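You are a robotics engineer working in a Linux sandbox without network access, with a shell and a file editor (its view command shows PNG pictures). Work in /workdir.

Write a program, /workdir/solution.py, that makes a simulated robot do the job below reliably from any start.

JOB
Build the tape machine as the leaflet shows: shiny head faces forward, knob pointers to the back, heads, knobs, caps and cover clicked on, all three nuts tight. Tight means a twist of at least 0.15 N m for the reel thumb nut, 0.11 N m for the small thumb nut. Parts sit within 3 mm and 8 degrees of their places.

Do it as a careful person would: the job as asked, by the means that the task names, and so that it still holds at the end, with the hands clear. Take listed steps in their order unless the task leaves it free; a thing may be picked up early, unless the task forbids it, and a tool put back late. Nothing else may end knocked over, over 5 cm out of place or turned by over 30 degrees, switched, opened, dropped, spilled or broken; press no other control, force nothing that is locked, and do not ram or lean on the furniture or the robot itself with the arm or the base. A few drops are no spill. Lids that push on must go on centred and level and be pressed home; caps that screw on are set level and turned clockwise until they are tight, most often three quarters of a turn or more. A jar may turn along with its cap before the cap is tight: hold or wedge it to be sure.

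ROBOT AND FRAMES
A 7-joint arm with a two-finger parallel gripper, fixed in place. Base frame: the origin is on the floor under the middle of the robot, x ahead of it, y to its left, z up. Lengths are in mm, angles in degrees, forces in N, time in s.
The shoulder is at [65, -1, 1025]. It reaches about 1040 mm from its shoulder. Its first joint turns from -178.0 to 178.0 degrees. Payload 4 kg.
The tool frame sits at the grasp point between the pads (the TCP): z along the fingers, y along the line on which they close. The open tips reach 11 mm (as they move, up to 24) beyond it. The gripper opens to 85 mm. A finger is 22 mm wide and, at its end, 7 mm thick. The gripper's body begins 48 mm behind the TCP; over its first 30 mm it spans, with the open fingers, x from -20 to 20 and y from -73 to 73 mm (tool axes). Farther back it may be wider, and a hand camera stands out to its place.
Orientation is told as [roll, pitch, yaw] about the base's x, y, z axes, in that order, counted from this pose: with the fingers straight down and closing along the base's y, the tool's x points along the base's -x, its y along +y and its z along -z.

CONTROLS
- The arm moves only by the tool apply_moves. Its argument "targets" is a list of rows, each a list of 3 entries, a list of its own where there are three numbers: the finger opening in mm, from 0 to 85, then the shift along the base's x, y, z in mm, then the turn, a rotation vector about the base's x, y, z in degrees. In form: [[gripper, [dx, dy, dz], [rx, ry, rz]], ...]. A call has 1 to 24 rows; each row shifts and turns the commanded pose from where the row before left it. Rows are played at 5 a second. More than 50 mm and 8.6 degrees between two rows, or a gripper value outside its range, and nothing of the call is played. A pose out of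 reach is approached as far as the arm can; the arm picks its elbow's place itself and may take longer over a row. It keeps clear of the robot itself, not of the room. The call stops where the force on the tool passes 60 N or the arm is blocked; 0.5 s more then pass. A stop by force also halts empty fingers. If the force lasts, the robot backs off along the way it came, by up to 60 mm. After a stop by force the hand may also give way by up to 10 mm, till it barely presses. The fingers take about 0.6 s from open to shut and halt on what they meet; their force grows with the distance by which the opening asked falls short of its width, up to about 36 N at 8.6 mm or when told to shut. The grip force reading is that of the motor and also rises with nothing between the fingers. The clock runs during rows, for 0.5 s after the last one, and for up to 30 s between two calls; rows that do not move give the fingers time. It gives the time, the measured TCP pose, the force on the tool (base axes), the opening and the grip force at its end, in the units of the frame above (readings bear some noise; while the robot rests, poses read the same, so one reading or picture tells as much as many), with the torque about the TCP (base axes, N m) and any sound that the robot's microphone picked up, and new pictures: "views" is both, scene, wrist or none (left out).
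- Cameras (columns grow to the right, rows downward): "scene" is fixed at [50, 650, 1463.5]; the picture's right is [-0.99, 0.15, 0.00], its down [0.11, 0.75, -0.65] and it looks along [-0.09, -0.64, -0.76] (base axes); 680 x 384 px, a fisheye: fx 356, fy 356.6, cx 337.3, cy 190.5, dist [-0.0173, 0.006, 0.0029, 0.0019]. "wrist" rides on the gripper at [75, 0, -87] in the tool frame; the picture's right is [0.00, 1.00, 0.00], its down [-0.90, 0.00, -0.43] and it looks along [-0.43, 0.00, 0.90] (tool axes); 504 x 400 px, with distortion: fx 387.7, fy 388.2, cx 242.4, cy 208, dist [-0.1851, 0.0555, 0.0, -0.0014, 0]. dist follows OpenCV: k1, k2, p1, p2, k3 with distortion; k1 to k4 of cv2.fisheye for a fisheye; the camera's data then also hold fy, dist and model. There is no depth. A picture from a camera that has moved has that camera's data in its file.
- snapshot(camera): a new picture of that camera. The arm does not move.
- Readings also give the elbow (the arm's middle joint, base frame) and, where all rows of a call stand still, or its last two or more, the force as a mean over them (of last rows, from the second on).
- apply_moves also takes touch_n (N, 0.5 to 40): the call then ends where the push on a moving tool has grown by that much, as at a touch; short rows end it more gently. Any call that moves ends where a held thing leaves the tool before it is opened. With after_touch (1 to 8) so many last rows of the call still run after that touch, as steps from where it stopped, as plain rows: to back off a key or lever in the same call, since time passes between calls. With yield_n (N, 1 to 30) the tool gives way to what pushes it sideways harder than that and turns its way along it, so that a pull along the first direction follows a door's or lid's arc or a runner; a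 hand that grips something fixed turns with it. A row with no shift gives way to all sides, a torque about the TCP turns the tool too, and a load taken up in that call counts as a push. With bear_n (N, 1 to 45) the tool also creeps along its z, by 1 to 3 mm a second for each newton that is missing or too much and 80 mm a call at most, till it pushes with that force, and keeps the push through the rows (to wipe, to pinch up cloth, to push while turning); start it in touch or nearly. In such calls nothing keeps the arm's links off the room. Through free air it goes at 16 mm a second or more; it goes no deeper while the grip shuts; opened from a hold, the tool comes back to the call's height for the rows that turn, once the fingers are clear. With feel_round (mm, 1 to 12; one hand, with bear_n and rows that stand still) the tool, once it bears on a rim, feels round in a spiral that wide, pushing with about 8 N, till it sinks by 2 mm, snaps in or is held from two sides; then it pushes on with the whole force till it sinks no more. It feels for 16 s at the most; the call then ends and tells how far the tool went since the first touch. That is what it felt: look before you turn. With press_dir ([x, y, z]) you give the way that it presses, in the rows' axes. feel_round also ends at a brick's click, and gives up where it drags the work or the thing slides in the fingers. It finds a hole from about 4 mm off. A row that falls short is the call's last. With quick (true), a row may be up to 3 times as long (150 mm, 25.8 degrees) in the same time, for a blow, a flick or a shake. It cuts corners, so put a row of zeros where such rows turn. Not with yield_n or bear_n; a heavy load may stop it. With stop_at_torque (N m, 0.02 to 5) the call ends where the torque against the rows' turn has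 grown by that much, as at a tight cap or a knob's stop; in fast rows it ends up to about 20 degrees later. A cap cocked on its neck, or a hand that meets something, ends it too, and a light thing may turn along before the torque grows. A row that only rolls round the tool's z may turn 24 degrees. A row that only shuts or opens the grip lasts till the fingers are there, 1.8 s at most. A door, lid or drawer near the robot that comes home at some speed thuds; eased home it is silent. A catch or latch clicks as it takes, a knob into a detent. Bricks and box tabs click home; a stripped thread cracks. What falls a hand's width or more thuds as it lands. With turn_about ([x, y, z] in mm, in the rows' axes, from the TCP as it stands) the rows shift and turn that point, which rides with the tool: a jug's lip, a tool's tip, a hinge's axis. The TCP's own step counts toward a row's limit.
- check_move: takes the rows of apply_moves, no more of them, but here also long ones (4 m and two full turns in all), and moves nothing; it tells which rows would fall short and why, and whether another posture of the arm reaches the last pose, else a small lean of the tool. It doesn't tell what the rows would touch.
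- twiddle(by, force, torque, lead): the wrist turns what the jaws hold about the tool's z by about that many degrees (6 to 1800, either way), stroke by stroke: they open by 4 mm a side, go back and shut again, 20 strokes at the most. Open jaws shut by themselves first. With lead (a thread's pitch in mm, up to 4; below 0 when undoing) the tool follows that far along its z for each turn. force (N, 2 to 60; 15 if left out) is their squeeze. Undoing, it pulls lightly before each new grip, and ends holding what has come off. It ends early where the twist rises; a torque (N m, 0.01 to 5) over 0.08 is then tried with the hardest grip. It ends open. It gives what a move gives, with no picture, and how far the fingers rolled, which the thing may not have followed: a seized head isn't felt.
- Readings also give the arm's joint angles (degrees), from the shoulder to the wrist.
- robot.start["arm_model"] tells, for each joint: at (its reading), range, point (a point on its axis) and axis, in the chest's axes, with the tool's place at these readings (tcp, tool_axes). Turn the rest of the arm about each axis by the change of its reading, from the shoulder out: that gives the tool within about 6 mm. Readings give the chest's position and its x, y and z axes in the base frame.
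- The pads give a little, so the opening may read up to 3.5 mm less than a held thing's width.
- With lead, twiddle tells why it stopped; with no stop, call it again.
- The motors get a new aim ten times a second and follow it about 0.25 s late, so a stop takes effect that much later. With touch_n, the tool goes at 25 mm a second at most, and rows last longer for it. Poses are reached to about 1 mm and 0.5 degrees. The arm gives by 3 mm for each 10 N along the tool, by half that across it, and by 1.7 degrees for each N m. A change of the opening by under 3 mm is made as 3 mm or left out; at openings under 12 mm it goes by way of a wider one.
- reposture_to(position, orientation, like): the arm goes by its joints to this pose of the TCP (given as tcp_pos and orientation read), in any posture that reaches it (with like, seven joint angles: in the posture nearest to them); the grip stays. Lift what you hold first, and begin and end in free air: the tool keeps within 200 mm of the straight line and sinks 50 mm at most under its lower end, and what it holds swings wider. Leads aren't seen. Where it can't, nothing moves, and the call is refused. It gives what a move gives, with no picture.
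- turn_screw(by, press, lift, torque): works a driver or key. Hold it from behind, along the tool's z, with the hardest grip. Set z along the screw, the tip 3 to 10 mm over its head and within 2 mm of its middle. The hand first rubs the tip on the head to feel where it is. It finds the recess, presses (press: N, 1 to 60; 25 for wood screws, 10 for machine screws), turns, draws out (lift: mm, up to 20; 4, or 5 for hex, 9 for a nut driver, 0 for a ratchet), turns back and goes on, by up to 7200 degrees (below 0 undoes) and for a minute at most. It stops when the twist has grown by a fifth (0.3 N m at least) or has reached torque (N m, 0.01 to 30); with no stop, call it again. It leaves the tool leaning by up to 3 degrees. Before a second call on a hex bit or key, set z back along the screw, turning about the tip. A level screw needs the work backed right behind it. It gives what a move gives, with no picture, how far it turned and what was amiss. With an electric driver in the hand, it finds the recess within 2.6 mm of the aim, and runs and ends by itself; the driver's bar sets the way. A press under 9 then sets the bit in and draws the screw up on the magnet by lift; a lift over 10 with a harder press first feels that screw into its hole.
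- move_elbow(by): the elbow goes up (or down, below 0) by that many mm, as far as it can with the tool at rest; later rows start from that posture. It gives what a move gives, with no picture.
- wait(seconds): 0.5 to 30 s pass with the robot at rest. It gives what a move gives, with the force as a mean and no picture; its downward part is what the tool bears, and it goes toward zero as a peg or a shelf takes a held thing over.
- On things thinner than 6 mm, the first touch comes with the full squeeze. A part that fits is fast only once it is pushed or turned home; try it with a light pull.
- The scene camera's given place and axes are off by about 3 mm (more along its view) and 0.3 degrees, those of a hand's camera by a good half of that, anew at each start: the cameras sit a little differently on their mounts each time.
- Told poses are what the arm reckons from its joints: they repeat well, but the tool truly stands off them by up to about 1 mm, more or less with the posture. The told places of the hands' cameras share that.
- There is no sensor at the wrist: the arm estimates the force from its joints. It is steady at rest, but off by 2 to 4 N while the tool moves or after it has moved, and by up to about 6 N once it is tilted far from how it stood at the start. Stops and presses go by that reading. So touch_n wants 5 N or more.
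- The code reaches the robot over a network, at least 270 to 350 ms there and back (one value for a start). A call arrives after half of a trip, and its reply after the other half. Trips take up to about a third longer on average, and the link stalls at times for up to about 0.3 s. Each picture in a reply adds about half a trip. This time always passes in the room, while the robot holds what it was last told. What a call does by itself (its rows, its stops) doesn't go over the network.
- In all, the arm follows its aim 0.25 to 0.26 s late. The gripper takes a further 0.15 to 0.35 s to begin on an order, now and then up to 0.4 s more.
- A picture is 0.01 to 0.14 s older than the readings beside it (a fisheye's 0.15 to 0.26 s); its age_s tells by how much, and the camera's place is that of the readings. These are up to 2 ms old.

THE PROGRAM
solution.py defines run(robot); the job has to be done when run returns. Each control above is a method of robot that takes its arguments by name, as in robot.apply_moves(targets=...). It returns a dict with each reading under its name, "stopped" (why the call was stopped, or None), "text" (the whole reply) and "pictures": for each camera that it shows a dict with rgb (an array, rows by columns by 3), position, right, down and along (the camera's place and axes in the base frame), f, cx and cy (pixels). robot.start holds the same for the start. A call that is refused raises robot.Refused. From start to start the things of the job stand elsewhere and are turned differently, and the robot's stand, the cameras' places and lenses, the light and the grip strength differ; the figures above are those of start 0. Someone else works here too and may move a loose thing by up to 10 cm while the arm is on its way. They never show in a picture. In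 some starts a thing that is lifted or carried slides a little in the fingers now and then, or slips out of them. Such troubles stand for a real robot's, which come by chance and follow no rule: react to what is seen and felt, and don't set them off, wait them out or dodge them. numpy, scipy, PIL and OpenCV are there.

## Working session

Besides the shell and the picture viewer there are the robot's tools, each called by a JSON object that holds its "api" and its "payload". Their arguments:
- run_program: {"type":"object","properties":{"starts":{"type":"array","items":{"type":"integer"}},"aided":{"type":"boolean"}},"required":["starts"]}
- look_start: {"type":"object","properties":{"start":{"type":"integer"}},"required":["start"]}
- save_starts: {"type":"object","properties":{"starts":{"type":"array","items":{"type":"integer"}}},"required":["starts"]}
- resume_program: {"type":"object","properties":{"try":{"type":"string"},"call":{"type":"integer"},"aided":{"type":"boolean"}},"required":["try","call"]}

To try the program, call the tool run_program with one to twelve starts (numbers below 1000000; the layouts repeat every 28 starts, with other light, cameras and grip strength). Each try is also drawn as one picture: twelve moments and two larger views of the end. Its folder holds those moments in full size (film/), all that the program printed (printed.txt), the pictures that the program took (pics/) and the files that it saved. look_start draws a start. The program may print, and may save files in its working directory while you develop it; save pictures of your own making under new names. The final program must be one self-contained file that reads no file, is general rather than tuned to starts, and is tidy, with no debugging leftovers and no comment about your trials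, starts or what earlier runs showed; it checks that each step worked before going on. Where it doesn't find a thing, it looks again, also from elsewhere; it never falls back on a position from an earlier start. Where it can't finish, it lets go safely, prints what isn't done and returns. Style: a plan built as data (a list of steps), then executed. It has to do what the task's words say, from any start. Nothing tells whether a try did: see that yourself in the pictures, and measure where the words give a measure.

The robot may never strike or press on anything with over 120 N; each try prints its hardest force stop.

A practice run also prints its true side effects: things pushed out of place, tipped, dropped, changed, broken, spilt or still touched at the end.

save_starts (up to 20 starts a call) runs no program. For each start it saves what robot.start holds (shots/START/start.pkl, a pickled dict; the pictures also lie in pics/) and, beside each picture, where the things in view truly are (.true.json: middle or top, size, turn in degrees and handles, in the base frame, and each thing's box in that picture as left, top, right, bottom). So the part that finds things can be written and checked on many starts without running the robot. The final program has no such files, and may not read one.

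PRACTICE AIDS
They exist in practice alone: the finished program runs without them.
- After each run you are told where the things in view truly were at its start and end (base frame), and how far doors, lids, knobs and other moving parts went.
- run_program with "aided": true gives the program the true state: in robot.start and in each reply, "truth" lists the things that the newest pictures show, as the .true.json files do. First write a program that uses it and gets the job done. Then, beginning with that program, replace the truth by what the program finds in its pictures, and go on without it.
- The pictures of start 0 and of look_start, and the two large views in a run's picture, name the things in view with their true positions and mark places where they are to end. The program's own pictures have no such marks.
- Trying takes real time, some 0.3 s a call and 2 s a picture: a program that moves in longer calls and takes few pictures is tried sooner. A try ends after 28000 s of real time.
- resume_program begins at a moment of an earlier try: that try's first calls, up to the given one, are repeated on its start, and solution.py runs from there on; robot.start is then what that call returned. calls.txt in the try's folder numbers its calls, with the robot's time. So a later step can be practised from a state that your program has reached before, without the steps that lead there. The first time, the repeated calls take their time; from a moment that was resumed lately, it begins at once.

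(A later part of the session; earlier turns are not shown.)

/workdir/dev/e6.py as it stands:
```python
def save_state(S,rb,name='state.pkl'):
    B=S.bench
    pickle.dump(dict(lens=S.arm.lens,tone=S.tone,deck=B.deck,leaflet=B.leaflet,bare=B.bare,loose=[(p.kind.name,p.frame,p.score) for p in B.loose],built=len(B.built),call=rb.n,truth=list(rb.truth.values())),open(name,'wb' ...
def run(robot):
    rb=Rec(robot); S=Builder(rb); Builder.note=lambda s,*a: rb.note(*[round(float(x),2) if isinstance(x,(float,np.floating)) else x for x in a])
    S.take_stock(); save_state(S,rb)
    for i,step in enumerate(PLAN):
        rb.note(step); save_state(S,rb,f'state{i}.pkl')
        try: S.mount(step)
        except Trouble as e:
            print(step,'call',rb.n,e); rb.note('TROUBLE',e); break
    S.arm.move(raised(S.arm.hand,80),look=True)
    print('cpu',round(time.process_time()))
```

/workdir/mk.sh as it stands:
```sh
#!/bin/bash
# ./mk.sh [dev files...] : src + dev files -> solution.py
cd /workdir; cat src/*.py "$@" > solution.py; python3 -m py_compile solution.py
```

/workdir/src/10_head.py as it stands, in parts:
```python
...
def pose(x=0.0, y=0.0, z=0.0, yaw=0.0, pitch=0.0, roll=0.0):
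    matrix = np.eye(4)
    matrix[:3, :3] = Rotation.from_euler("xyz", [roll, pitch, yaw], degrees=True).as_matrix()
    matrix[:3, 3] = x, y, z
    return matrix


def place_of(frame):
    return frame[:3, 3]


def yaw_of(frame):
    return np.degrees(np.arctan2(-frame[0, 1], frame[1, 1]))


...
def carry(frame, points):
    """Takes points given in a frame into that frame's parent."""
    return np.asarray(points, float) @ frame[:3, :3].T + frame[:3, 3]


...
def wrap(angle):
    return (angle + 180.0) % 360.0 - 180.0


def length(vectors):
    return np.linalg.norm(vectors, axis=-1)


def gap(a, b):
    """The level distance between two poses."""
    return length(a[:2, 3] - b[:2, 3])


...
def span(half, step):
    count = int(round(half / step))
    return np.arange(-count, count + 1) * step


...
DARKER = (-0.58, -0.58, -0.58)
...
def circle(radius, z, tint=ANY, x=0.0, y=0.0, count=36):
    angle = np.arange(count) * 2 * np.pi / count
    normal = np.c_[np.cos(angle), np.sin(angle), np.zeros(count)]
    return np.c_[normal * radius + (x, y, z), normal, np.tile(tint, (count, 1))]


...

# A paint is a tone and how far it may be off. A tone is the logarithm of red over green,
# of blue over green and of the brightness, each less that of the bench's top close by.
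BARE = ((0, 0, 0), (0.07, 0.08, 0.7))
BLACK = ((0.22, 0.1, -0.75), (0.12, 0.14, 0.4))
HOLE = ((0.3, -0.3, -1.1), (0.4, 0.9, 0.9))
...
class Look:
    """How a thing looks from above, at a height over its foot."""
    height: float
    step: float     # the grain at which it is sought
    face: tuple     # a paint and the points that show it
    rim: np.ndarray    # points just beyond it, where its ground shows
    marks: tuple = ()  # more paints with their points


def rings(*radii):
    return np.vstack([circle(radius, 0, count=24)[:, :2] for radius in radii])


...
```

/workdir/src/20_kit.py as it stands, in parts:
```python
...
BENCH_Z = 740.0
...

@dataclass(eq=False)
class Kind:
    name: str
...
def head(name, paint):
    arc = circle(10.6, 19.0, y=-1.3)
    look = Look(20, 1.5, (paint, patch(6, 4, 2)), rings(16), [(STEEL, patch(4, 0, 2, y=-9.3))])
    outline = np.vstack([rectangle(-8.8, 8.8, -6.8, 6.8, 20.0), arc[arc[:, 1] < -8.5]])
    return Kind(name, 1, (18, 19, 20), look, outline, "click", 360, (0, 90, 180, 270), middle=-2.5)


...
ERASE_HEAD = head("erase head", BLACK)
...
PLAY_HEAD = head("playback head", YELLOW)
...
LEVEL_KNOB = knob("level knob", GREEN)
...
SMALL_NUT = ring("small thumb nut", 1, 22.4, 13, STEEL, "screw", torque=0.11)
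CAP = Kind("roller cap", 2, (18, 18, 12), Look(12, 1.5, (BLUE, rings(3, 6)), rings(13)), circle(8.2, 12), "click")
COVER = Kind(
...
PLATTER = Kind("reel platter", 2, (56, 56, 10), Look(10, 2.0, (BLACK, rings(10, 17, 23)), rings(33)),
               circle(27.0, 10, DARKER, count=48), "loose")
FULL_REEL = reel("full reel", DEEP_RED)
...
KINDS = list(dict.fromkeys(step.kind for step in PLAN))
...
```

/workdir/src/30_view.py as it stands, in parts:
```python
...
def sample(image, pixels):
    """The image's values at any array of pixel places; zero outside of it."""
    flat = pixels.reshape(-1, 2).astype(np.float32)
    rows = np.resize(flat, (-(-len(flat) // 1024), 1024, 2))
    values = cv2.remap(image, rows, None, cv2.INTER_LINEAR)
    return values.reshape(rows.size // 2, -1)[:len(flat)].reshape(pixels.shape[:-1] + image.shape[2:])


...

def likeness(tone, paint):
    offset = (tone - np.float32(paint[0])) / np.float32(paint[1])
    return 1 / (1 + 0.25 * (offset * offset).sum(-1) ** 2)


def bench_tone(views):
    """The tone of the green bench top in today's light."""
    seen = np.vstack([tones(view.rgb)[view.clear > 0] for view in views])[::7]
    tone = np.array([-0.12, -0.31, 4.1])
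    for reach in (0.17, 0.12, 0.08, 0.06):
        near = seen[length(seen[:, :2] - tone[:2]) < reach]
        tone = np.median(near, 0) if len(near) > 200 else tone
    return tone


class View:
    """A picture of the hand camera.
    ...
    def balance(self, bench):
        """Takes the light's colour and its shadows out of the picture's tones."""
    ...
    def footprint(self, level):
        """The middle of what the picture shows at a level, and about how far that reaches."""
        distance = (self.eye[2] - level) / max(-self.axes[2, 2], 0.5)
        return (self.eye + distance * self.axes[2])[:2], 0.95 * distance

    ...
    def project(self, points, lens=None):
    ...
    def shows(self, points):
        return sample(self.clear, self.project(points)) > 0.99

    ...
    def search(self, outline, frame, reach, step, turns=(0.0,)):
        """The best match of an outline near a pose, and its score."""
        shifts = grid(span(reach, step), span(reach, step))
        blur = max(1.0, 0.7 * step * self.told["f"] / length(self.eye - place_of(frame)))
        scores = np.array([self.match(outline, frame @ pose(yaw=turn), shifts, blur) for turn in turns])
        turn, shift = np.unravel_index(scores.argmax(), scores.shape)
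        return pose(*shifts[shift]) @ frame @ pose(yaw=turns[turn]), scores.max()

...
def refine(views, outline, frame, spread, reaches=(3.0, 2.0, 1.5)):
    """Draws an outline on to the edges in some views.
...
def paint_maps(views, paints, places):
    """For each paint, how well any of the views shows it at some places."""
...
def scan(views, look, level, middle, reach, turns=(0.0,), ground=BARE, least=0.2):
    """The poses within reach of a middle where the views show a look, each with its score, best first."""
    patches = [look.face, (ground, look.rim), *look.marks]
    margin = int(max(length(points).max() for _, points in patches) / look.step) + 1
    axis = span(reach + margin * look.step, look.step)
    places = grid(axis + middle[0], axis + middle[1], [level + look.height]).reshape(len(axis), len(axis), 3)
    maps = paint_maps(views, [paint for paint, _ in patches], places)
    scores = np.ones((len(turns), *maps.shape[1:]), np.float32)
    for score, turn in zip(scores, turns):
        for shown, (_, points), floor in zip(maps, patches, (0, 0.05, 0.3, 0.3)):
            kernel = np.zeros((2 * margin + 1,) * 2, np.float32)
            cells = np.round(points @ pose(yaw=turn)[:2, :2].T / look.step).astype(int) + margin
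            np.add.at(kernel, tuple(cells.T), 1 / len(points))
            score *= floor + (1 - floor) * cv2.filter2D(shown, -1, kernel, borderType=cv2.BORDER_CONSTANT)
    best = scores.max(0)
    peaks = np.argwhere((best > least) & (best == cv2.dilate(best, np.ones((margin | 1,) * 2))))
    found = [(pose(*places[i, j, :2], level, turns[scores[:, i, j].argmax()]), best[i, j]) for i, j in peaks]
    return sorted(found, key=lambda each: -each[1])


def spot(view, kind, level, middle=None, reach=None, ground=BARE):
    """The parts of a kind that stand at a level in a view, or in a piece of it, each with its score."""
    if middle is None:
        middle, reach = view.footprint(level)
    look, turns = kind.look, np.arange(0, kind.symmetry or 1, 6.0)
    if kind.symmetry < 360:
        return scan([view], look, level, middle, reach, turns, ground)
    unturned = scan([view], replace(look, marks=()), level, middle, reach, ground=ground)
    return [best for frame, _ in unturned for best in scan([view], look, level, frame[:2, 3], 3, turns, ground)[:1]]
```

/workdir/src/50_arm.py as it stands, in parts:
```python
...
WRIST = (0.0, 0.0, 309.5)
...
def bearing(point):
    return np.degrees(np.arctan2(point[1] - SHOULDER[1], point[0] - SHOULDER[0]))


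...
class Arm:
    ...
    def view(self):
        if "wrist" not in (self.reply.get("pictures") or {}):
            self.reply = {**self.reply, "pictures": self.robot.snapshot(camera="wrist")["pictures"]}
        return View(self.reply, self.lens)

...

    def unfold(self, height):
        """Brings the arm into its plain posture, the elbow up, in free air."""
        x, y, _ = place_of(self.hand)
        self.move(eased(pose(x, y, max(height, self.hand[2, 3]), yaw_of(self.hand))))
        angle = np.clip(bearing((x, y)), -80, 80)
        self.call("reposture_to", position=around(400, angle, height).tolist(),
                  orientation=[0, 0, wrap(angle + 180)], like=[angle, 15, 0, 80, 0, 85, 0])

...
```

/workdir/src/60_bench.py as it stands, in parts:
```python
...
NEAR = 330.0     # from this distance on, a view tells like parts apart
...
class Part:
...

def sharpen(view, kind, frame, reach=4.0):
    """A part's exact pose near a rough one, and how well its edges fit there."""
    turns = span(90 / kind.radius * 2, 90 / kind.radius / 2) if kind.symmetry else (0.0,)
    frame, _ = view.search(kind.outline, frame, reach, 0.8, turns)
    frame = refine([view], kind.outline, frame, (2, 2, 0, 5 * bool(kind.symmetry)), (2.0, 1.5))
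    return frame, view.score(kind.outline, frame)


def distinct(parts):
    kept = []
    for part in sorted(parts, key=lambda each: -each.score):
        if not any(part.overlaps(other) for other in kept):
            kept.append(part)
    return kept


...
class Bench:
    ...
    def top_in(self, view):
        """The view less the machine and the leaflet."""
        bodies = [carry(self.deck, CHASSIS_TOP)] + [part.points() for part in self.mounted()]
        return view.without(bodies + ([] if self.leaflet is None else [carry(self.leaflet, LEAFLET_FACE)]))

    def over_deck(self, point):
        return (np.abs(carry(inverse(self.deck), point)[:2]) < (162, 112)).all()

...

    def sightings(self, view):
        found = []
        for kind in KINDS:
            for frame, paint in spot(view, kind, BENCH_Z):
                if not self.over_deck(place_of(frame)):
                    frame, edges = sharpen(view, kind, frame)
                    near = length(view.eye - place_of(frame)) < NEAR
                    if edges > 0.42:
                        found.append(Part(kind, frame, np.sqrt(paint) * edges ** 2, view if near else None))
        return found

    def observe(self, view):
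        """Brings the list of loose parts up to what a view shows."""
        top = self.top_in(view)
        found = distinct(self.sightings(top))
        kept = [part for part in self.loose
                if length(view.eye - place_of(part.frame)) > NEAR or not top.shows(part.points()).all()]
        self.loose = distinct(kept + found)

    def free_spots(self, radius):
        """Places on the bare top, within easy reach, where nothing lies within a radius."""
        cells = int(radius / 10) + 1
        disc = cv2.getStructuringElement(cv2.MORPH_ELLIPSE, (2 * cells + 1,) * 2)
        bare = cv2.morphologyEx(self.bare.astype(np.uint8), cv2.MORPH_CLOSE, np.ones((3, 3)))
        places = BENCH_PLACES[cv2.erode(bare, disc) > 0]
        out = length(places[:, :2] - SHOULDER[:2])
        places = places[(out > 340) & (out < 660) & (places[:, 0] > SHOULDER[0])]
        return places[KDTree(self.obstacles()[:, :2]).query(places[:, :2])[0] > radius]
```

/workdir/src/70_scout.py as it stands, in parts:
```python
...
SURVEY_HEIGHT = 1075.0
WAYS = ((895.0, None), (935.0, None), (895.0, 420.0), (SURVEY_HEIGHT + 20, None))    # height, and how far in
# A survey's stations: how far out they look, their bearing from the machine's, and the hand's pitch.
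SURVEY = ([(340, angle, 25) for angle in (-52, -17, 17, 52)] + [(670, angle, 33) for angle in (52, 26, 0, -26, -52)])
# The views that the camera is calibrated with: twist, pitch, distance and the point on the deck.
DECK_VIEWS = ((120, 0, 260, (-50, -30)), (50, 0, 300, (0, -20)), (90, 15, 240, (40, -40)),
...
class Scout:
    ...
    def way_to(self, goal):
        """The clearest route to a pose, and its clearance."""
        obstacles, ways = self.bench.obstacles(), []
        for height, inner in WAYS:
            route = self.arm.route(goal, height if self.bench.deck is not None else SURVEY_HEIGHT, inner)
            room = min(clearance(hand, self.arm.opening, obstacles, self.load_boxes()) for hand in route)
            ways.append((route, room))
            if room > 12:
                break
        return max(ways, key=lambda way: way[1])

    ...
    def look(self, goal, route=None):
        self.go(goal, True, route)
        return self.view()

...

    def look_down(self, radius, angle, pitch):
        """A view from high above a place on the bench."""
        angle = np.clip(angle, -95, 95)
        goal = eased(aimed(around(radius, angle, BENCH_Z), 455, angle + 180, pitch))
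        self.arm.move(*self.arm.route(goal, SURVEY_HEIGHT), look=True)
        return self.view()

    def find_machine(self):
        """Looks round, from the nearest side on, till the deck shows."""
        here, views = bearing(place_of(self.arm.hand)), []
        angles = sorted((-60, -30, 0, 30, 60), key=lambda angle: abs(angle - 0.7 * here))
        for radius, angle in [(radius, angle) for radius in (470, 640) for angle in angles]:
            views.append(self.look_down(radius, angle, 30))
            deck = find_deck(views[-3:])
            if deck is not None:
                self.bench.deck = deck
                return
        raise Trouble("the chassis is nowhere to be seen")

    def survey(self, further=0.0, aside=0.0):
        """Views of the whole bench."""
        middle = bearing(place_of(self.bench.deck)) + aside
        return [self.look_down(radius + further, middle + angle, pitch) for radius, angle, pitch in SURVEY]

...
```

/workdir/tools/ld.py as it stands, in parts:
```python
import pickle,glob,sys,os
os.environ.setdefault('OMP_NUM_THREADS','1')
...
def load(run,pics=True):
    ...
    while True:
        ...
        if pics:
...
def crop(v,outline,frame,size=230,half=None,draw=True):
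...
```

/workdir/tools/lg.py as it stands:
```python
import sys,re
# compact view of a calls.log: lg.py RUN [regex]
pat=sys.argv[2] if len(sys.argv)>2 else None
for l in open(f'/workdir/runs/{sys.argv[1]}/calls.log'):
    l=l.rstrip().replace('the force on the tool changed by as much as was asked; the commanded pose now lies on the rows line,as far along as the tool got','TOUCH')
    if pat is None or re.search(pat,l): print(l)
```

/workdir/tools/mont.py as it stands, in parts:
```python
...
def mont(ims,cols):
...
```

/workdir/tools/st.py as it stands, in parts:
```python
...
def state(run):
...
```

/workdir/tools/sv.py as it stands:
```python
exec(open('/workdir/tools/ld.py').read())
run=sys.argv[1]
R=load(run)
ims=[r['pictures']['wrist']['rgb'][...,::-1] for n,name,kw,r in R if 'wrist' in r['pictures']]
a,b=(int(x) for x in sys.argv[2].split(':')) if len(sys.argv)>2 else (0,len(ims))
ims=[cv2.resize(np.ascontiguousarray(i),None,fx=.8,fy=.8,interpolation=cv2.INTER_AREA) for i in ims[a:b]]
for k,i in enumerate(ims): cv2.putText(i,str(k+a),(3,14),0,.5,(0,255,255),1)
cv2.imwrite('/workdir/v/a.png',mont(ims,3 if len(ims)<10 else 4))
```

{"api": "run_program", "payload": {"starts": [0,13], "aided": true}}

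```text
start 0: the program ran to its end; ended at 135 s after 33 calls; force stops 0; side effects: none; picture: runs/011_start0/film.png
truly, at the start (base frame, mm): tape machine chassis middle [340.0, 369.0, 792.0], turned -45.0 degrees; reel platter middle [224.0, 622.0, 745.0], turned 84.0 degrees; full reel middle [319.0, 698.0, 752.0], turned -142.0 degrees; guide roller middle [137.0, 693.0, 749.0], turned 154.0 degrees; reel platter middle [595.0, 411.0, 745.0], turned 101.0 degrees; empty reel middle [612.0, 45.0, 752.0], turned -83.0 degrees; guide roller middle [530.0, 228.0, 749.0], turned -142.0 degrees; rubber pinch roller middle [422.0, 143.0, 749.0], turned -58.0 degrees; reel thumb nut middle [104.0, 393.0, 747.0], turned -75.0 degrees; roller cap middle [143.0, 539.0, 746.0], turned -80.0 degrees; speed knob middle [110.0, 583.0, 749.0], turned 155.0 degrees; reel thumb nut middle [451.0, 68.0, 747.0], turned -17.0 degrees; roller cap middle [303.0, 199.0, 746.0], turned -80.0 degrees; level knob middle [578.0, 210.0, 749.0], turned 152.0 degrees; erase head middle [431.0, 595.0, 750.0], turned -83.0 degrees; record head middle [497.0, 138.0, 750.0], turned 23.0 degrees
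truly, at the end (base frame, mm): tape machine chassis middle [340.0, 369.0, 792.0], turned -45.0 degrees; reel platter middle [224.0, 622.0, 745.0], turned 84.0 degrees; full reel middle [319.0, 698.0, 752.0], turned -142.0 degrees; guide roller middle [137.0, 693.0, 749.0], turned 154.0 degrees; reel platter middle [595.0, 411.0, 745.0], turned 101.0 degrees; empty reel middle [612.0, 45.0, 752.0], turned -83.0 degrees; guide roller middle [530.0, 228.0, 749.0], turned -142.0 degrees; rubber pinch roller middle [422.0, 143.0, 749.0], turned -58.0 degrees; reel thumb nut middle [104.0, 393.0, 747.0], turned -75.0 degrees; roller cap middle [143.0, 539.0, 746.0], turned -80.0 degrees; speed knob middle [110.0, 583.0, 749.0], turned 155.0 degrees; reel thumb nut middle [451.0, 68.0, 747.0], turned -17.0 degrees; level knob middle [578.0, 210.0, 749.0], turned 152.0 degrees; erase head middle [431.0, 595.0, 750.0], turned -83.0 degrees; record head middle [497.0, 138.0, 750.0], turned 23.0 degrees; playback head middle [38.0, 526.0, 750.0], turned 90.0 degrees
step 2, erase head call 32 the erase head could not be taken up
cpu 45

start 13: the program ran to its end; ended at 222 s after 49 calls; force stops 0; side effects: none; picture: runs/011_start13/film.png
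truly, at the start (base frame, mm): tape machine chassis middle [533.0, -64.0, 792.0], turned -7.0 degrees; reel platter middle [485.0, 438.0, 745.0], turned -13.0 degrees; full reel middle [622.0, 302.0, 752.0], turned -50.0 degrees; guide roller middle [424.0, 165.0, 749.0], turned -110.0 degrees; reel platter middle [604.0, -269.0, 745.0], turned 25.0 degrees; empty reel middle [412.0, -293.0, 752.0], turned 87.0 degrees; guide roller middle [572.0, -481.0, 749.0], turned -146.0 degrees; rubber pinch roller middle [381.0, -395.0, 749.0], turned -177.0 degrees; roller cap middle [317.0, 64.0, 746.0], turned 7.0 degrees; speed knob middle [340.0, 118.0, 749.0], turned 57.0 degrees; reel thumb nut middle [293.0, -313.0, 747.0], turned 106.0 degrees; roller cap middle [426.0, -381.0, 746.0], turned -6.0 degrees; level knob middle [532.0, -250.0, 749.0], turned 48.0 degrees; erase head middle [492.0, 187.0, 750.0], turned -152.0 degrees; record head middle [424.0, -444.0, 750.0], turned 100.0 degrees; small thumb nut middle [277.0, -391.0, 746.0], turned 62.0 degrees
truly, at the end (base frame, mm): tape machine chassis middle [533.0, -64.0, 792.0], turned -7.0 degrees; reel platter middle [485.0, 438.0, 745.0], turned -13.0 degrees; full reel middle [622.0, 302.0, 752.0], turned -50.0 degrees; reel platter middle [604.0, -269.0, 745.0], turned 25.0 degrees; empty reel middle [412.0, -293.0, 752.0], turned 87.0 degrees; guide roller middle [572.0, -481.0, 749.0], turned -146.0 degrees; rubber pinch roller middle [381.0, -395.0, 749.0], turned -177.0 degrees; reel thumb nut middle [293.0, -313.0, 747.0], turned 106.0 degrees; roller cap middle [426.0, -381.0, 746.0], turned -6.0 degrees; level knob middle [532.0, -250.0, 749.0], turned 48.0 degrees; record head middle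 [424.0, -444.0, 750.0], turned 100.0 degrees; small thumb nut middle [277.0, -391.0, 746.0], turned 62.0 degrees; head cover middle [407.0, 317.0, 745.0], turned -158.0 degrees
step 2, erase head call 48 the arm did not get where it was going
cpu 78
```

```bash
cd /workdir; python3 tools/lg.py 011_start0 | tail -16 | cut -c1-170 | head -6;  python3 tools/lg.py 011_start13 | tail -34 | cut -c1-260 | sed -n '1,7p;30,34p'; python3 tools/sv.py 011_start13 16:25
```

```text
19 t91.2 mv {d: [161.1,241.6,-153.2],g: 27.0,n: 16} -> [430.1,594.9,829.2] [0.1,0.3,-85.1] F[-1.1,-0.5,0.0] w26.9 ff0.1 PIC
20 t94.4 mv {d: [-0.4,0.1,0.1],g: 27.0,n: 7} -> [429.9,594.9,828.5] [-0.1,-0.2,-81.6] F[-0.4,0.9,-0.4] w26.9 ff0.0 PIC
21 t97.5 mv {d: [-0.3,-0.1,0.8],g: 27.0,n: 7} -> [430.1,594.5,829.6] [0.0,-0.1,-82.2] F[0.7,-0.7,-1.3] w26.9 ff0.1 PIC
22 t100.6 mv {d: [-0.6,0.8,-0.3],g: 27.0,n: 7} -> [428.9,595.1,829.8] [0.2,0.1,-82.1] F[0.8,-1.3,-0.4] w26.9 ff0.1 PIC
23 t103.8 mv {d: [0.9,0.1,-0.5],g: 27.0,n: 7} -> [430.1,595.1,828.8] [-0.1,0.0,-82.2] F[0.7,-0.8,-0.9] w26.5 ff0.0 PIC
24 t106.9 mv {d: [-0.5,0.0,0.5],g: 27.0,n: 7} -> [429.7,595.5,829.7] [0.1,0.1,-82.7] F[0.6,-0.6,-0.1] w26.5 ff0.1 PIC
18 t62.8 mv {d: [-39.1,76.7,90.6],g: 85.0,n: 11} -> [503.5,-37.4,982.0] [-0.2,0.2,-57.4] F[1.1,0.6,-0.5] w85.1 ff0.0 PIC
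## step 2, erase head
19 t93.5 mv {d: [-11.2,225.1,-152.7],g: 27.0,n: 16} -> [491.9,188.3,829.6] [0.1,-0.6,-151.6] F[0.2,0.1,0.4] w27.2 ff0.1 PIC
20 t96.3 mv {d: [17.2,3.9,111.2],g: 85.0,n: 6} -> [509.7,192.0,941.4] [-0.4,12.4,-157.3] F[-0.7,0.0,-0.1] w84.8 ff0.0 PIC
21 t99.7 mv {d: [-17.1,-4.1,-112.1],g: 27.0,n: 6} -> [492.4,187.7,828.7] [0.2,-0.1,-151.8] F[-1.1,-0.6,1.4] w27.2 ff0.0 PIC
22 t102.6 mv {d: [17.0,4.7,112.1],g: 85.0,n: 6} -> [508.9,192.2,941.3] [-0.2,11.8,-156.8] F[0.5,-1.1,1.1] w84.8 ff0.2 PIC
23 t106.5 mv {d: [-236.3,-110.7,-78.3],g: 85.0,n: 9} -> [272.6,82.8,862.9] [0.3,2.4,-158.9] F[-0.4,-0.1,1.1] w84.8 ff0.1 PIC
46 t212.1 mv {d: [-16.9,576.3,-248.4],g: 27.0,n: 20} -> [492.2,187.4,829.8] [0.1,-0.3,-151.4] F[-0.2,1.7,1.1] w26.9 ff0.0 PIC
47 t214.9 mv {d: [16.8,4.5,111.0],g: 85.0,n: 6} -> [509.1,191.5,940.8] [-0.1,12.2,-156.8] F[0.0,-0.2,0.3] w85.1 ff0.0 PIC
48 t220.3 mv {d: [-88.3,-633.3,-77.8],g: 85.0,n: 20} -> [517.6,-307.8,904.9] [0.5,12.1,145.9] F[0.2,0.3,0.2] w85.1 ff0.1 PIC out of reach,approached as far as the arm can: row 14 (row 14: joint 1 at its end (1 is at the shoulder); short by 36.0 mm and 4.0 degr
## TROUBLE the arm did not get where it was going
49 t221.7 mv {d: [0.0,0.0,80.0],g: 85.0,n: 4} -> [519.0,-307.1,966.2] [0.5,12.3,146.4] F[1.0,0.1,0.2] w85.1 ff0.0 PIC out of reach,approached as far as the arm can: row 2 (row 2: joint 1 at its end (1 is at the shoulder); short by 19.0 mm and 0.0 degrees)
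```

View /workdir/v/a.png

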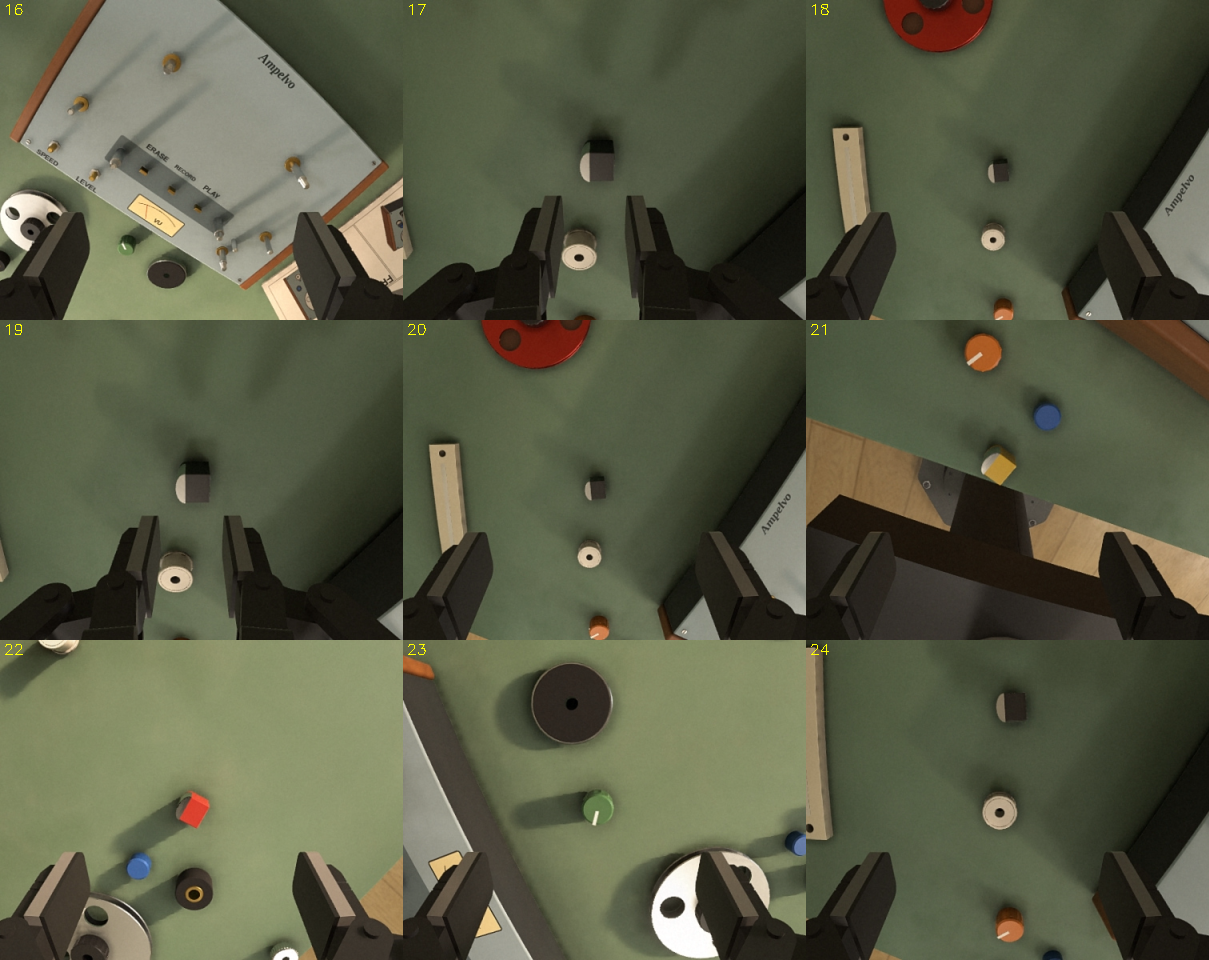

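```bash
cd /workdir; cat > tools/q.py <<'EOF'
exec(open('/workdir/tools/st.py').read().split("if __name__")[0])
S=state('011_start13'); R=load('011_start13'); B=S.bench
for n in (19,20):
    v=View(R[n][3],S.arm.lens).balance(S.tone); t=B.top_in(v); print(t.clear.mean(),v.clear.mean())
    for k in KINDS:
        for q,s in spot(t,k,BENCH_Z): f,e=sharpen(t,k,q); print(n,k.name,place_of(f),round(yaw_of(q)),round(yaw_of(f)),round(float(s),2),round(e,2))
    p=[p for p in B.loose if p.kind is ERASE_HEAD][0]
    for paint,pts in [p.kind.look.face,(BARE,p.kind.look.rim),*p.kind.look.marks]:
        x=sample(t.tone,t.project(carry(p.frame,np.c_[pts,np.full(len(pts),20)]))); print(np.median(x,0),likeness(x,paint).mean())
print([(n,np.round(r['joint angles']).astype(int).tolist()[:3]) for n,_,_,r in R[1:49:2]])
EOF
python3 tools/q.py
```

```text
0.7325347 0.7325347
19 erase head [491.06 186.55 740.  ] 120 120 0.31 0.34
19 guide roller [425.29 165.64 740.  ] 0 0 0.51 0.85
19 guide roller [492.52 185.95 740.  ] 0 0 0.29 0.21
19 small thumb nut [420.94 163.71 740.  ] 0 0 0.45 0.63
19 small thumb nut [489.51 185.22 740.  ] 0 0 0.35 0.26
19 small thumb nut [433.78 169.8  740.  ] 0 0 0.28 0.24
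[ 0.17  0.17 -0.17] 0.33830655
[0.   0.03 0.  ] 0.90639323
[0.15 0.16 0.79] 0.63125855
0.7912996 0.8341121
20 erase head [493.8  185.73 740.  ] -144 -152 0.5 0.65
20 guide roller [424.98 165.64 740.  ] 0 0 0.74 0.86
20 guide roller [467.4 338.9 740. ] 0 0 0.35 0.39
20 guide roller [495.41 186.64 740.  ] 0 0 0.25 0.29
20 guide roller [481.73 335.69 740.  ] 0 0 0.23 0.17
20 small thumb nut [422.56 164.77 740.  ] 0 0 0.56 0.78
20 small thumb nut [490.8  185.93 740.  ] 0 0 0.41 0.27
20 small thumb nut [465.63 341.12 740.  ] 0 0 0.28 0.42
20 small thumb nut [479.25 336.99 740.  ] 0 0 0.22 0.18
20 small thumb nut [437.   166.47 740.  ] 0 0 0.21 0.21
20 small thumb nut [469.91 328.31 740.  ] 0 0 0.21 0.16
20 head cover [439.21 331.96 740.  ] 18 22 0.58 0.38
[ 0.19  0.14 -0.26] 0.5492929
[ 0.    0.03 -0.02] 0.98330146
[0.16 0.13 0.68] 0.84568536
[(1, [-2, 12, 24]), (3, [-10, -6, -9]), (5, [-4, -19, 13]), (7, [29, -18, -10]), (9, [14, 18, -6]), (11, [-24, 17, 13]), (13, [-2, 25, 19]), (15, [14, 37, 29]), (17, [-24, 35, -18]), (19, [17, 38, -10]), (21, [17, 37, -10]), (23, [11, 8, -12]), (25, [-22, 34, 8]), (27, [19, 37, -7]), (29, [19, 37, -7]), (31, [19, 37, -7]), (33, [18, 37, -7]), (35, [-48, 25, 17]), (37, [-73, -18, -8]), (39, [-86, -39, -41]), (41, [-94, -61, -66]), (43, [-145, -57, -70]), (45, [-175, -43, -88]), (47, [-112, -48, -95])]
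```

```bash
cd /workdir; cat > tools/ed.py <<'EOF'
def sub(f,*pairs):
    import glob
    p=glob.glob(f'/workdir/src/{f}*.py')[0]; s=open(p).read()
    for a,b in zip(pairs[::2],pairs[1::2]):
        if isinstance(a,tuple):
            i=s.index(a[0]); j=s.index(a[1],i+1) if a[1] else len(s); s=s[:i]+b+s[j:]
        else:
            assert s.count(a)==1,(s.count(a),a); s=s.replace(a,b)
    open(p,'w').write(s)
EOF
python3 - <<'EOF'
exec(open('/workdir/tools/ed.py').read())
sub('10','BLACK = ((0.22, 0.1, -0.75), (0.12, 0.14, 0.4))','BLACK = ((0.21, 0.11, -0.6), (0.11, 0.14, 0.55))',
'''    marks: tuple = ()  # more paints with their points
''','''    marks: tuple = ()  # more paints with their points

    def patches(self, ground):
        """Each paint with its points, and the share of the score that is left if it is not there."""
        return [(*self.face, 0.0), (ground, self.rim, 0.05)] + [(*mark, 0.3) for mark in self.marks]
''')
sub('30','''    patches = [look.face, (ground, look.rim), *look.marks]
    margin = int(max(length(points).max() for _, points in patches) / look.step) + 1
''','''    patches = look.patches(ground)
    margin = int(max(length(points).max() for _, points, _ in patches) / look.step) + 1
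''','[paint for paint, _ in patches]','[paint for paint, _, _ in patches]',
'for shown, (_, points), floor in zip(maps, patches, (0, 0.05, 0.3, 0.3)):','for shown, (_, points, floor) in zip(maps, patches):',
('def spot(',None),'''def resemblance(view, look, frame, ground=BARE):
    """How well a view shows a look at a pose."""
    score = 1.0
    for paint, points, floor in look.patches(ground):
        places = carry(frame, np.c_[points, np.full(len(points), look.height)])
        score *= floor + (1 - floor) * paint_maps([view], [paint], places).mean()
    return score


def sharpen(view, kind, frame, turn=8.0):
    """A part's exact pose near a rough one, and how well its edges fit there."""
    if turn > 8 and kind.symmetry:
        frame, _ = view.search(kind.outline, frame, 6, 1.2, span(turn, 8))
    turns = span(min(8, 150 / kind.radius), 40 / kind.radius) if kind.symmetry else (0.0,)
    frame, _ = view.search(kind.outline, frame, 4 if kind.symmetry else 6, 0.8, turns)
    frame = refine([view], kind.outline, frame, (2, 2, 0, 5 * bool(kind.symmetry)), (2.0, 1.5))
    return frame, view.score(kind.outline, frame)


def spot(view, kind, level, ground=BARE):
    """The parts of a kind that stand at a level in a view: each one's pose and score."""
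    look, oblong = kind.look, kind.symmetry == 180
    rough = scan([view], replace(look, marks=()) if kind.symmetry else look, level, *view.footprint(level),
                 np.arange(0, 180, 5.0) if oblong else (0.0,), ground)
    for frame, _ in rough[:kind.count + 3]:
        frame, edges = sharpen(view, kind, frame, 8 if oblong else 180)
        paint = resemblance(view, look, frame, ground)
        if edges > 0.42 and paint > 0.15:
            yield frame, np.sqrt(paint) * edges ** 2


''')
sub('60',('def sharpen(','def distinct'),'',
('    def sightings(','    def free_spots'),'''    def observe(self, view):
        """Brings the list of loose parts up to what a view shows."""
        def near(frame):
            return length(view.eye - place_of(frame)) < NEAR

        top = self.top_in(view)
        found = [Part(kind, frame, score, view if near(frame) else None)
                 for kind in KINDS for frame, score in spot(top, kind, BENCH_Z) if not self.over_deck(place_of(frame))]
        kept = [part for part in self.loose if not (near(part.frame) and top.shows(part.points()).all())]
        self.loose = distinct(kept + found)

''')
sub('70',('# A survey\'s stations','# The views that the camera'),'''# A survey's stations: how far out they look, their bearing from the machine's, and the hand's twist and pitch.
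SURVEY = ([(390, angle, 20, 12) for angle in (-51, -17, 17, 51)]
          + [(690, angle, 180, 33) for angle in (52, 26, 0, -26, -52)])
''',
'def look_down(self, radius, angle, pitch):','def look_down(self, radius, angle, twist, pitch):','455, angle + 180, pitch))','455, angle + twist, pitch))',
('        for radius, angle in [(radius, angle)','            deck = find_deck'),'''        for radius, twist, pitch, angle in [(*ring, angle) for ring in ((470, 20, 3), (640, 180, 30)) for angle in angles]:
            views.append(self.look_down(radius, angle, twist, pitch))
''',
'return [self.look_down(radius + further, middle + angle, pitch) for radius, angle, pitch in SURVEY]',
'return [self.look_down(radius + further, middle + angle, *turn) for radius, angle, *turn in SURVEY]',
'''        obstacles, ways = self.bench.obstacles(), []
''','''        if self.arm.contorted():
            self.arm.unfold(SURVEY_HEIGHT + 25)
        obstacles, ways = self.bench.obstacles(), []
''')
sub('50','''    def unfold(self''','''    def contorted(self):
        return abs(wrap(self.reply["joint angles"][0] - bearing(carry(self.hand, WRIST)))) > 50

    def unfold(self''')
EOF
cat > tools/q.py <<'EOF'
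exec(open('/workdir/tools/st.py').read().split("if __name__")[0])
import time
for run in ('011_start13','011_start0'):
    S=state(run); R=load(run); B=S.bench; T=pickle.load(open(f'/workdir/runs/{run}/state.pkl','rb'))['truth']
    for n,_,_,r in R[19:34 if '13' in run else 21]:
        if not r['pictures']: continue
        v=View(r,S.arm.lens).balance(S.tone); B.loose=[]; t0=time.time(); B.observe(v); o=[]
        for p in B.loose:
            c=place_of(p.frame@pose(y=p.kind.middle)); t=min(T,key=lambda t:length(t['centre'][:2]-c[:2])); e=length(t['centre'][:2]-c[:2])
            o.append(f"{p.kind.name[:7]} {p.score:.2f}"+('?' if e>10 else f" e{e:.1f}"+(f" a{wrap(yaw_of(p.frame)-t['yaw']):.0f}" if p.kind.symmetry else '') if t['name']==p.kind.name else ' IS '+t['name']))
        print(n,round(time.time()-t0,1),'; '.join(o))
EOF
python3 tools/q.py
```

```text
19 0.8 guide r 0.51 e1.4; erase h 0.28 e1.1 a0
20 1.8 guide r 0.63 e1.2; erase h 0.37 e1.1 a0; small t 0.08?
21 0.7 guide r 0.50 e1.2; erase h 0.29 e1.1 a0
22 1.8 guide r 0.64 e1.0; erase h 0.36 e0.9 a1
23 0.8 speed k 0.41 e0.8 a-1; roller  0.39 e0.7
24 1.0 rubber  0.49 e1.5; roller  0.35 e0.2; record  0.35 e1.6 a0
25 1.0 level k 0.28 e0.8 a-1; reel pl 0.18 e1.3
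26 1.3 guide r 0.69 e1.0; erase h 0.34 e1.1 a-0
27 0.7 guide r 0.53 e1.2; erase h 0.26 e1.0 a-0
28 1.8 guide r 0.64 e0.9; erase h 0.38 e1.0 a-0; small t 0.08?
29 0.7 guide r 0.53 e1.1; erase h 0.28 e0.8 a-0
30 1.9 guide r 0.64 e0.9; erase h 0.36 e1.0 a-0; small t 0.08?
31 0.8 guide r 0.52 e1.4; erase h 0.27 e1.2 a0
32 2.2 guide r 0.64 e0.8; erase h 0.39 e0.7 a0; guide r 0.11?
33 0.7 guide r 0.53 e1.3; erase h 0.28 e1.1 a0
19 0.6 erase h 0.35 e1.3 a1
20 0.7 erase h 0.37 e1.4 a1
```

```bash
cd /workdir; cat > tools/q.py <<'EOF'
exec(open('/workdir/tools/st.py').read().split("if __name__")[0])
run='011_start13'; S=state(run); R=load(run); B=S.bench; ims=[]
for n,k in ((23,PLAY_HEAD),(25,PLATTER),(25,LEVEL_KNOB),(24,CAP),(19,ERASE_HEAD)):
    v=B.top_in(View(R[n][3],S.arm.lens).balance(S.tone))
    p=min((p for p in B.loose if p.kind is k),key=lambda p:gap(p.frame,v.hand))
    print([(place_of(f),round(float(s),2)) for f,s in scan([v],replace(k.look,marks=()),BENCH_Z,*v.footprint(BENCH_Z),least=.05)[:2]])
    f,e=sharpen(v,k,p.frame,180); print(k.name,e,resemblance(v,k.look,f))
    for paint,pts,_ in k.look.patches(BARE):
        x=sample(v.tone,v.project(carry(f,np.c_[pts,np.full(len(pts),k.look.height)]))); print('  ',np.median(x,0),likeness(x,paint).mean())
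    ims.append(crop(v,k.outline,f,400))
cv2.imwrite('/workdir/v/a.png',mont(ims,3))
EOF
python3 tools/q.py
```

```text
[(array([278.48,  81.89, 740.  ]), 0.17)]
playback head 0.7369332029822968 0.06243723
   [ 0.33 -0.6   0.48] 0.14971934
   [ 0.01 -0.   -0.1 ] 0.605575
   [0.15 0.18 0.83] 0.5241848
[(array([ 603.59, -268.27,  740.  ]), 0.9), (array([ 617.59, -182.27,  740.  ]), 0.24)]
reel platter 0.4345757654741676 0.88317776
   [ 0.22  0.15 -0.6 ] 0.8841907
   [ 0.01 -0.   -0.  ] 0.9987941
[(array([ 531.59, -251.77,  740.  ]), 0.83), (array([ 524.09, -275.77,  740.  ]), 0.09)]
level knob 0.6127870533631363 0.5436758
   [-0.14 -0.16 -0.04] 0.8441124
   [ 0.01 -0.   -0.05] 0.9352107
   [0.09 0.2  0.7 ] 0.55188984
[(array([ 426.92, -383.47,  740.  ]), 0.86)]
roller cap 0.6309608258388261 0.7941169
   [-0.32  0.72  0.14] 0.9721529
   [ 0.    0.01 -0.04] 0.8072255
[(array([492.3 , 183.39, 740.  ]), 0.7), (array([445.8 , 166.89, 740.  ]), 0.27)]
erase head 0.646220922615544 0.45857295
   [ 0.17  0.17 -0.17] 0.6915572
   [0.   0.03 0.01] 0.8878269
   [0.15 0.16 0.79] 0.6317048
```

View /workdir/v/a.png

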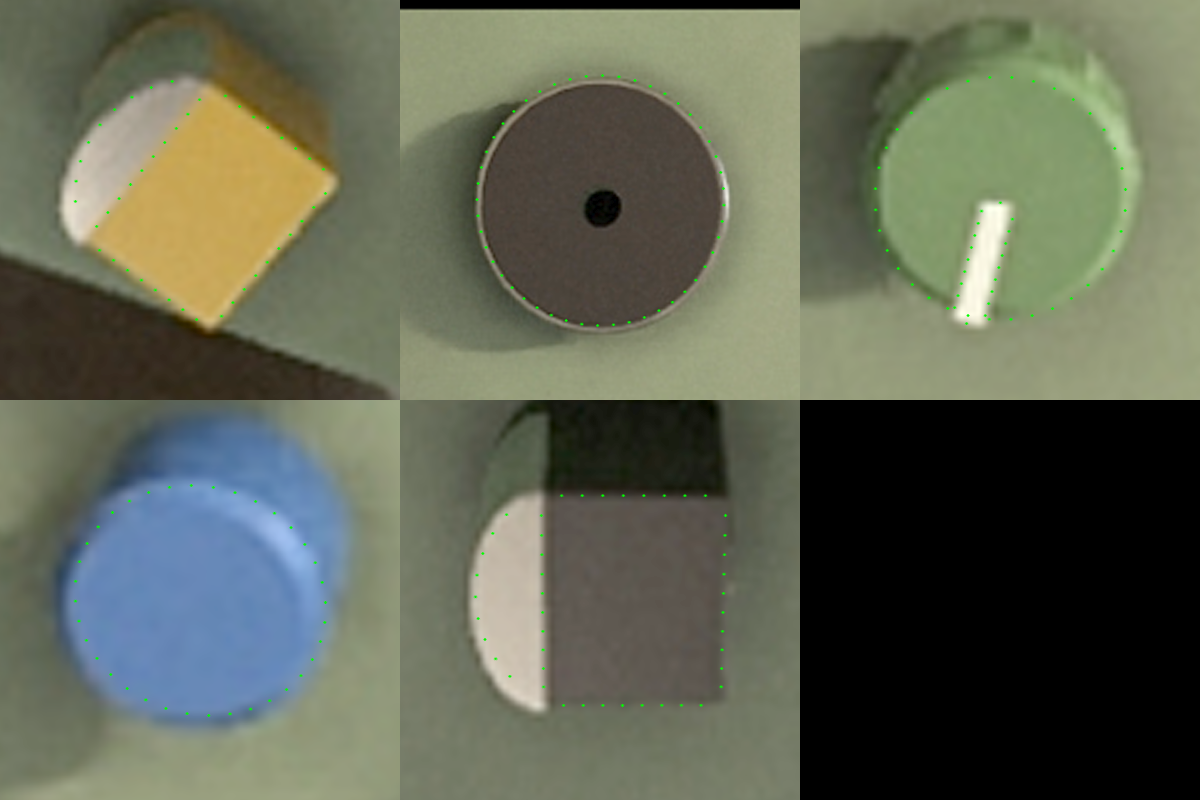

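```bash
cd /workdir; python3 - <<'EOF'
exec(open('/workdir/tools/ed.py').read())
sub('10',('# A paint is a tone','@dataclass\nclass Look'),'''# A tone is the logarithm of red over green, of blue over green and of the brightness, each less that
# of the bench's top close by. A paint is its tone, its tone with a sheen on it, and how far they may be off.
BARE = ((0, 0, -0.6), (0, 0, 0.1), (0.07, 0.08, 0.4))
BLACK = ((0.22, 0.1, -0.8), (0.19, 0.15, -0.25), (0.11, 0.14, 0.35))
HOLE = ((0.3, -0.5, -1.8), (0.25, 0, -0.4), (0.4, 0.7, 0.5))
STEEL = ((0.23, 0.07, 0.2), (0.17, 0.14, 0.85), (0.1, 0.12, 0.35))
WHITE = ((0.23, 0.09, 0.75), (0.14, 0.17, 1.0), (0.13, 0.12, 0.35))
CREAM = ((0.24, 0.03, 0.55), (0.2, 0.09, 0.9), (0.09, 0.12, 0.35))
BRASS = ((0.44, -0.62, -0.15), (0.38, -0.5, 0.55), (0.1, 0.2, 0.4))
DULL_BRASS = ((0.34, -0.3, -0.3), (0.42, -0.55, 0.3), (0.13, 0.25, 0.45))
YELLOW = ((0.4, -1.1, 0.2), (0.35, -0.55, 0.5), (0.1, 0.22, 0.45))
ORANGE = ((0.73, -0.6, 0.1), (0.6, -0.25, 0.42), (0.12, 0.18, 0.45))
RED = ((1.2, 0.0, -0.15), (0.8, 0.07, 0.25), (0.22, 0.2, 0.45))
DEEP_RED = ((1.5, -0.27, -0.6), (0.8, 0.05, 0.1), (0.3, 0.25, 0.45))
GREEN = ((-0.15, -0.18, -0.05), (-0.11, -0.13, 0.15), (0.07, 0.08, 0.4))
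BLUE = ((-0.3, 0.74, -0.05), (-0.07, 0.52, 0.35), (0.16, 0.18, 0.5))
SLATE = ((0.05, 0.23, 0.1), (0.05, 0.22, 0.7), (0.08, 0.08, 0.4))
WOOD = ((0.56, -0.23, -0.1), (0.45, -0.1, 0.3), (0.15, 0.15, 0.5))
DIAL = ((0.25, -0.12, 0.55), (0.24, -0.08, 0.95), (0.12, 0.15, 0.4))


''')
sub('30',('def likeness(','def bench_tone'),'''def likeness(tone, paint):
    plain, sheen, spread = np.float32(paint)
    offset, way = (tone - plain) / spread, (sheen - plain) / spread
    offset -= np.clip(offset @ way / (way @ way), 0, 1)[..., None] * way
    return 1 / (1 + 0.25 * (offset * offset).sum(-1) ** 2)


''')
sub('20','''    arc = circle(10.6, 19.0, y=-1.3)
''','''    arc = circle(1, 0, count=24)[15:22]
    arc[:, :3], arc[:, 3:5] = arc[:, :3] * (8.9, 5.1, 0) + (0, -6.9, 19.5), arc[:, 3:5] * (0.7, 1)
''','arc[arc[:, 1] < -8.5]])','arc])','circle(8.2, 12), "click")','circle(8.6, 11.3), "click")',
'circle(27.0, 10, DARKER, count=48), "loose")','np.vstack([circle(26.3, 10, DARKER, count=48), circle(4.2, 10, DARKER, count=16)]), "loose")')
EOF
./mk.sh dev/rec.py dev/e6.py
```

```text
(no output)
```

{"api": "run_program", "payload": {"starts": [0,13], "aided": true}}

```text
start 0: the program ran to its end; ended at 715 s after 277 calls; force stops 0; side effects: none; picture: runs/012_start0/film.png
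truly, at the start (base frame, mm): tape machine chassis middle [340.0, 369.0, 792.0], turned -45.0 degrees; reel platter middle [224.0, 622.0, 745.0], turned 84.0 degrees; full reel middle [319.0, 698.0, 752.0], turned -142.0 degrees; guide roller middle [137.0, 693.0, 749.0], turned 154.0 degrees; reel platter middle [595.0, 411.0, 745.0], turned 101.0 degrees; empty reel middle [612.0, 45.0, 752.0], turned -83.0 degrees; guide roller middle [530.0, 228.0, 749.0], turned -142.0 degrees; rubber pinch roller middle [422.0, 143.0, 749.0], turned -58.0 degrees; reel thumb nut middle [104.0, 393.0, 747.0], turned -75.0 degrees; roller cap middle [143.0, 539.0, 746.0], turned -80.0 degrees; speed knob middle [110.0, 583.0, 749.0], turned 155.0 degrees; reel thumb nut middle [451.0, 68.0, 747.0], turned -17.0 degrees; roller cap middle [303.0, 199.0, 746.0], turned -80.0 degrees; level knob middle [578.0, 210.0, 749.0], turned 152.0 degrees; erase head middle [431.0, 595.0, 750.0], turned -83.0 degrees; record head middle [497.0, 138.0, 750.0], turned 23.0 degrees
truly, at the end (base frame, mm): tape machine chassis middle [339.0, 368.0, 792.0], turned -45.0 degrees; reel platter middle [224.0, 622.0, 745.0], turned 84.0 degrees; full reel middle [319.0, 698.0, 752.0], turned -142.0 degrees; guide roller middle [397.0, 260.0, 809.0], turned 101.0 degrees; reel platter middle [595.0, 411.0, 745.0], turned 101.0 degrees; empty reel middle [612.0, 45.0, 752.0], turned -83.0 degrees; guide roller middle [231.0, 428.0, 809.0], turned -127.0 degrees; rubber pinch roller middle [347.0, 245.0, 809.0], turned 18.0 degrees; reel thumb nut middle [104.0, 393.0, 747.0], turned -75.0 degrees; roller cap middle [143.0, 539.0, 746.0], turned -80.0 degrees; speed knob middle [193.0, 391.0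, 809.0], turned -41.0 degrees; reel thumb nut middle [451.0, 68.0, 747.0], turned -17.0 degrees; roller cap middle [303.0, 199.0, 746.0], turned -80.0 degrees; level knob middle [227.0, 356.0, 809.0], turned -51.0 degrees; erase head middle [277.0, 355.0, 808.0], turned -45.0 degrees; record head middle [301.0, 331.0, 808.0], turned -45.0 degrees
step 5, small thumb nut call 276 the small thumb nut does not go on
cpu 99

start 13: the program ran to its end; ended at 918 s after 342 calls; force stops 0; side effects: none; picture: runs/012_start13/film.png
truly, at the start (base frame, mm): tape machine chassis middle [533.0, -64.0, 792.0], turned -7.0 degrees; reel platter middle [485.0, 438.0, 745.0], turned -13.0 degrees; full reel middle [622.0, 302.0, 752.0], turned -50.0 degrees; guide roller middle [424.0, 165.0, 749.0], turned -110.0 degrees; reel platter middle [604.0, -269.0, 745.0], turned 25.0 degrees; empty reel middle [412.0, -293.0, 752.0], turned 87.0 degrees; guide roller middle [572.0, -481.0, 749.0], turned -146.0 degrees; rubber pinch roller middle [381.0, -395.0, 749.0], turned -177.0 degrees; roller cap middle [317.0, 64.0, 746.0], turned 7.0 degrees; speed knob middle [340.0, 118.0, 749.0], turned 57.0 degrees; reel thumb nut middle [293.0, -313.0, 747.0], turned 106.0 degrees; roller cap middle [426.0, -381.0, 746.0], turned -6.0 degrees; level knob middle [532.0, -250.0, 749.0], turned 48.0 degrees; erase head middle [492.0, 187.0, 750.0], turned -152.0 degrees; record head middle [424.0, -444.0, 750.0], turned 100.0 degrees; small thumb nut middle [277.0, -391.0, 746.0], turned 62.0 degrees
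truly, at the end (base frame, mm): tape machine chassis middle [533.0, -64.0, 792.0], turned -7.0 degrees; reel platter middle [485.0, 438.0, 745.0], turned -13.0 degrees; full reel middle [622.0, 302.0, 752.0], turned -50.0 degrees; guide roller middle [411.0, -85.0, 809.0], turned -86.0 degrees; reel platter middle [604.0, -269.0, 745.0], turned 25.0 degrees; empty reel middle [412.0, -293.0, 752.0], turned 87.0 degrees; guide roller middle [646.0, -113.0, 809.0], turned -114.0 degrees; rubber pinch roller middle [616.0, -156.0, 809.0], turned 118.0 degrees; roller cap middle [646.0, -113.0, 825.0], turned 51.0 degrees; speed knob middle [405.0, -137.0, 809.0], turned -8.0 degrees; reel thumb nut middle [293.0, -313.0, 747.0], turned 106.0 degrees; roller cap middle [412.0, -85.0, 825.0], turned -2.0 degrees; level knob middle [453.0, -143.0, 809.0], turned -6.0 degrees; erase head middle [493.0, -113.0, 808.0], turned -7.0 degrees; record head middle [540.0, -128.0, 808.0], turned 178.0 degrees; playback head middle [562.0, -132.0, 811.0], turned -1.0 degrees
step 6, head cover call 341 the arm did not get where it was going
cpu 71
```

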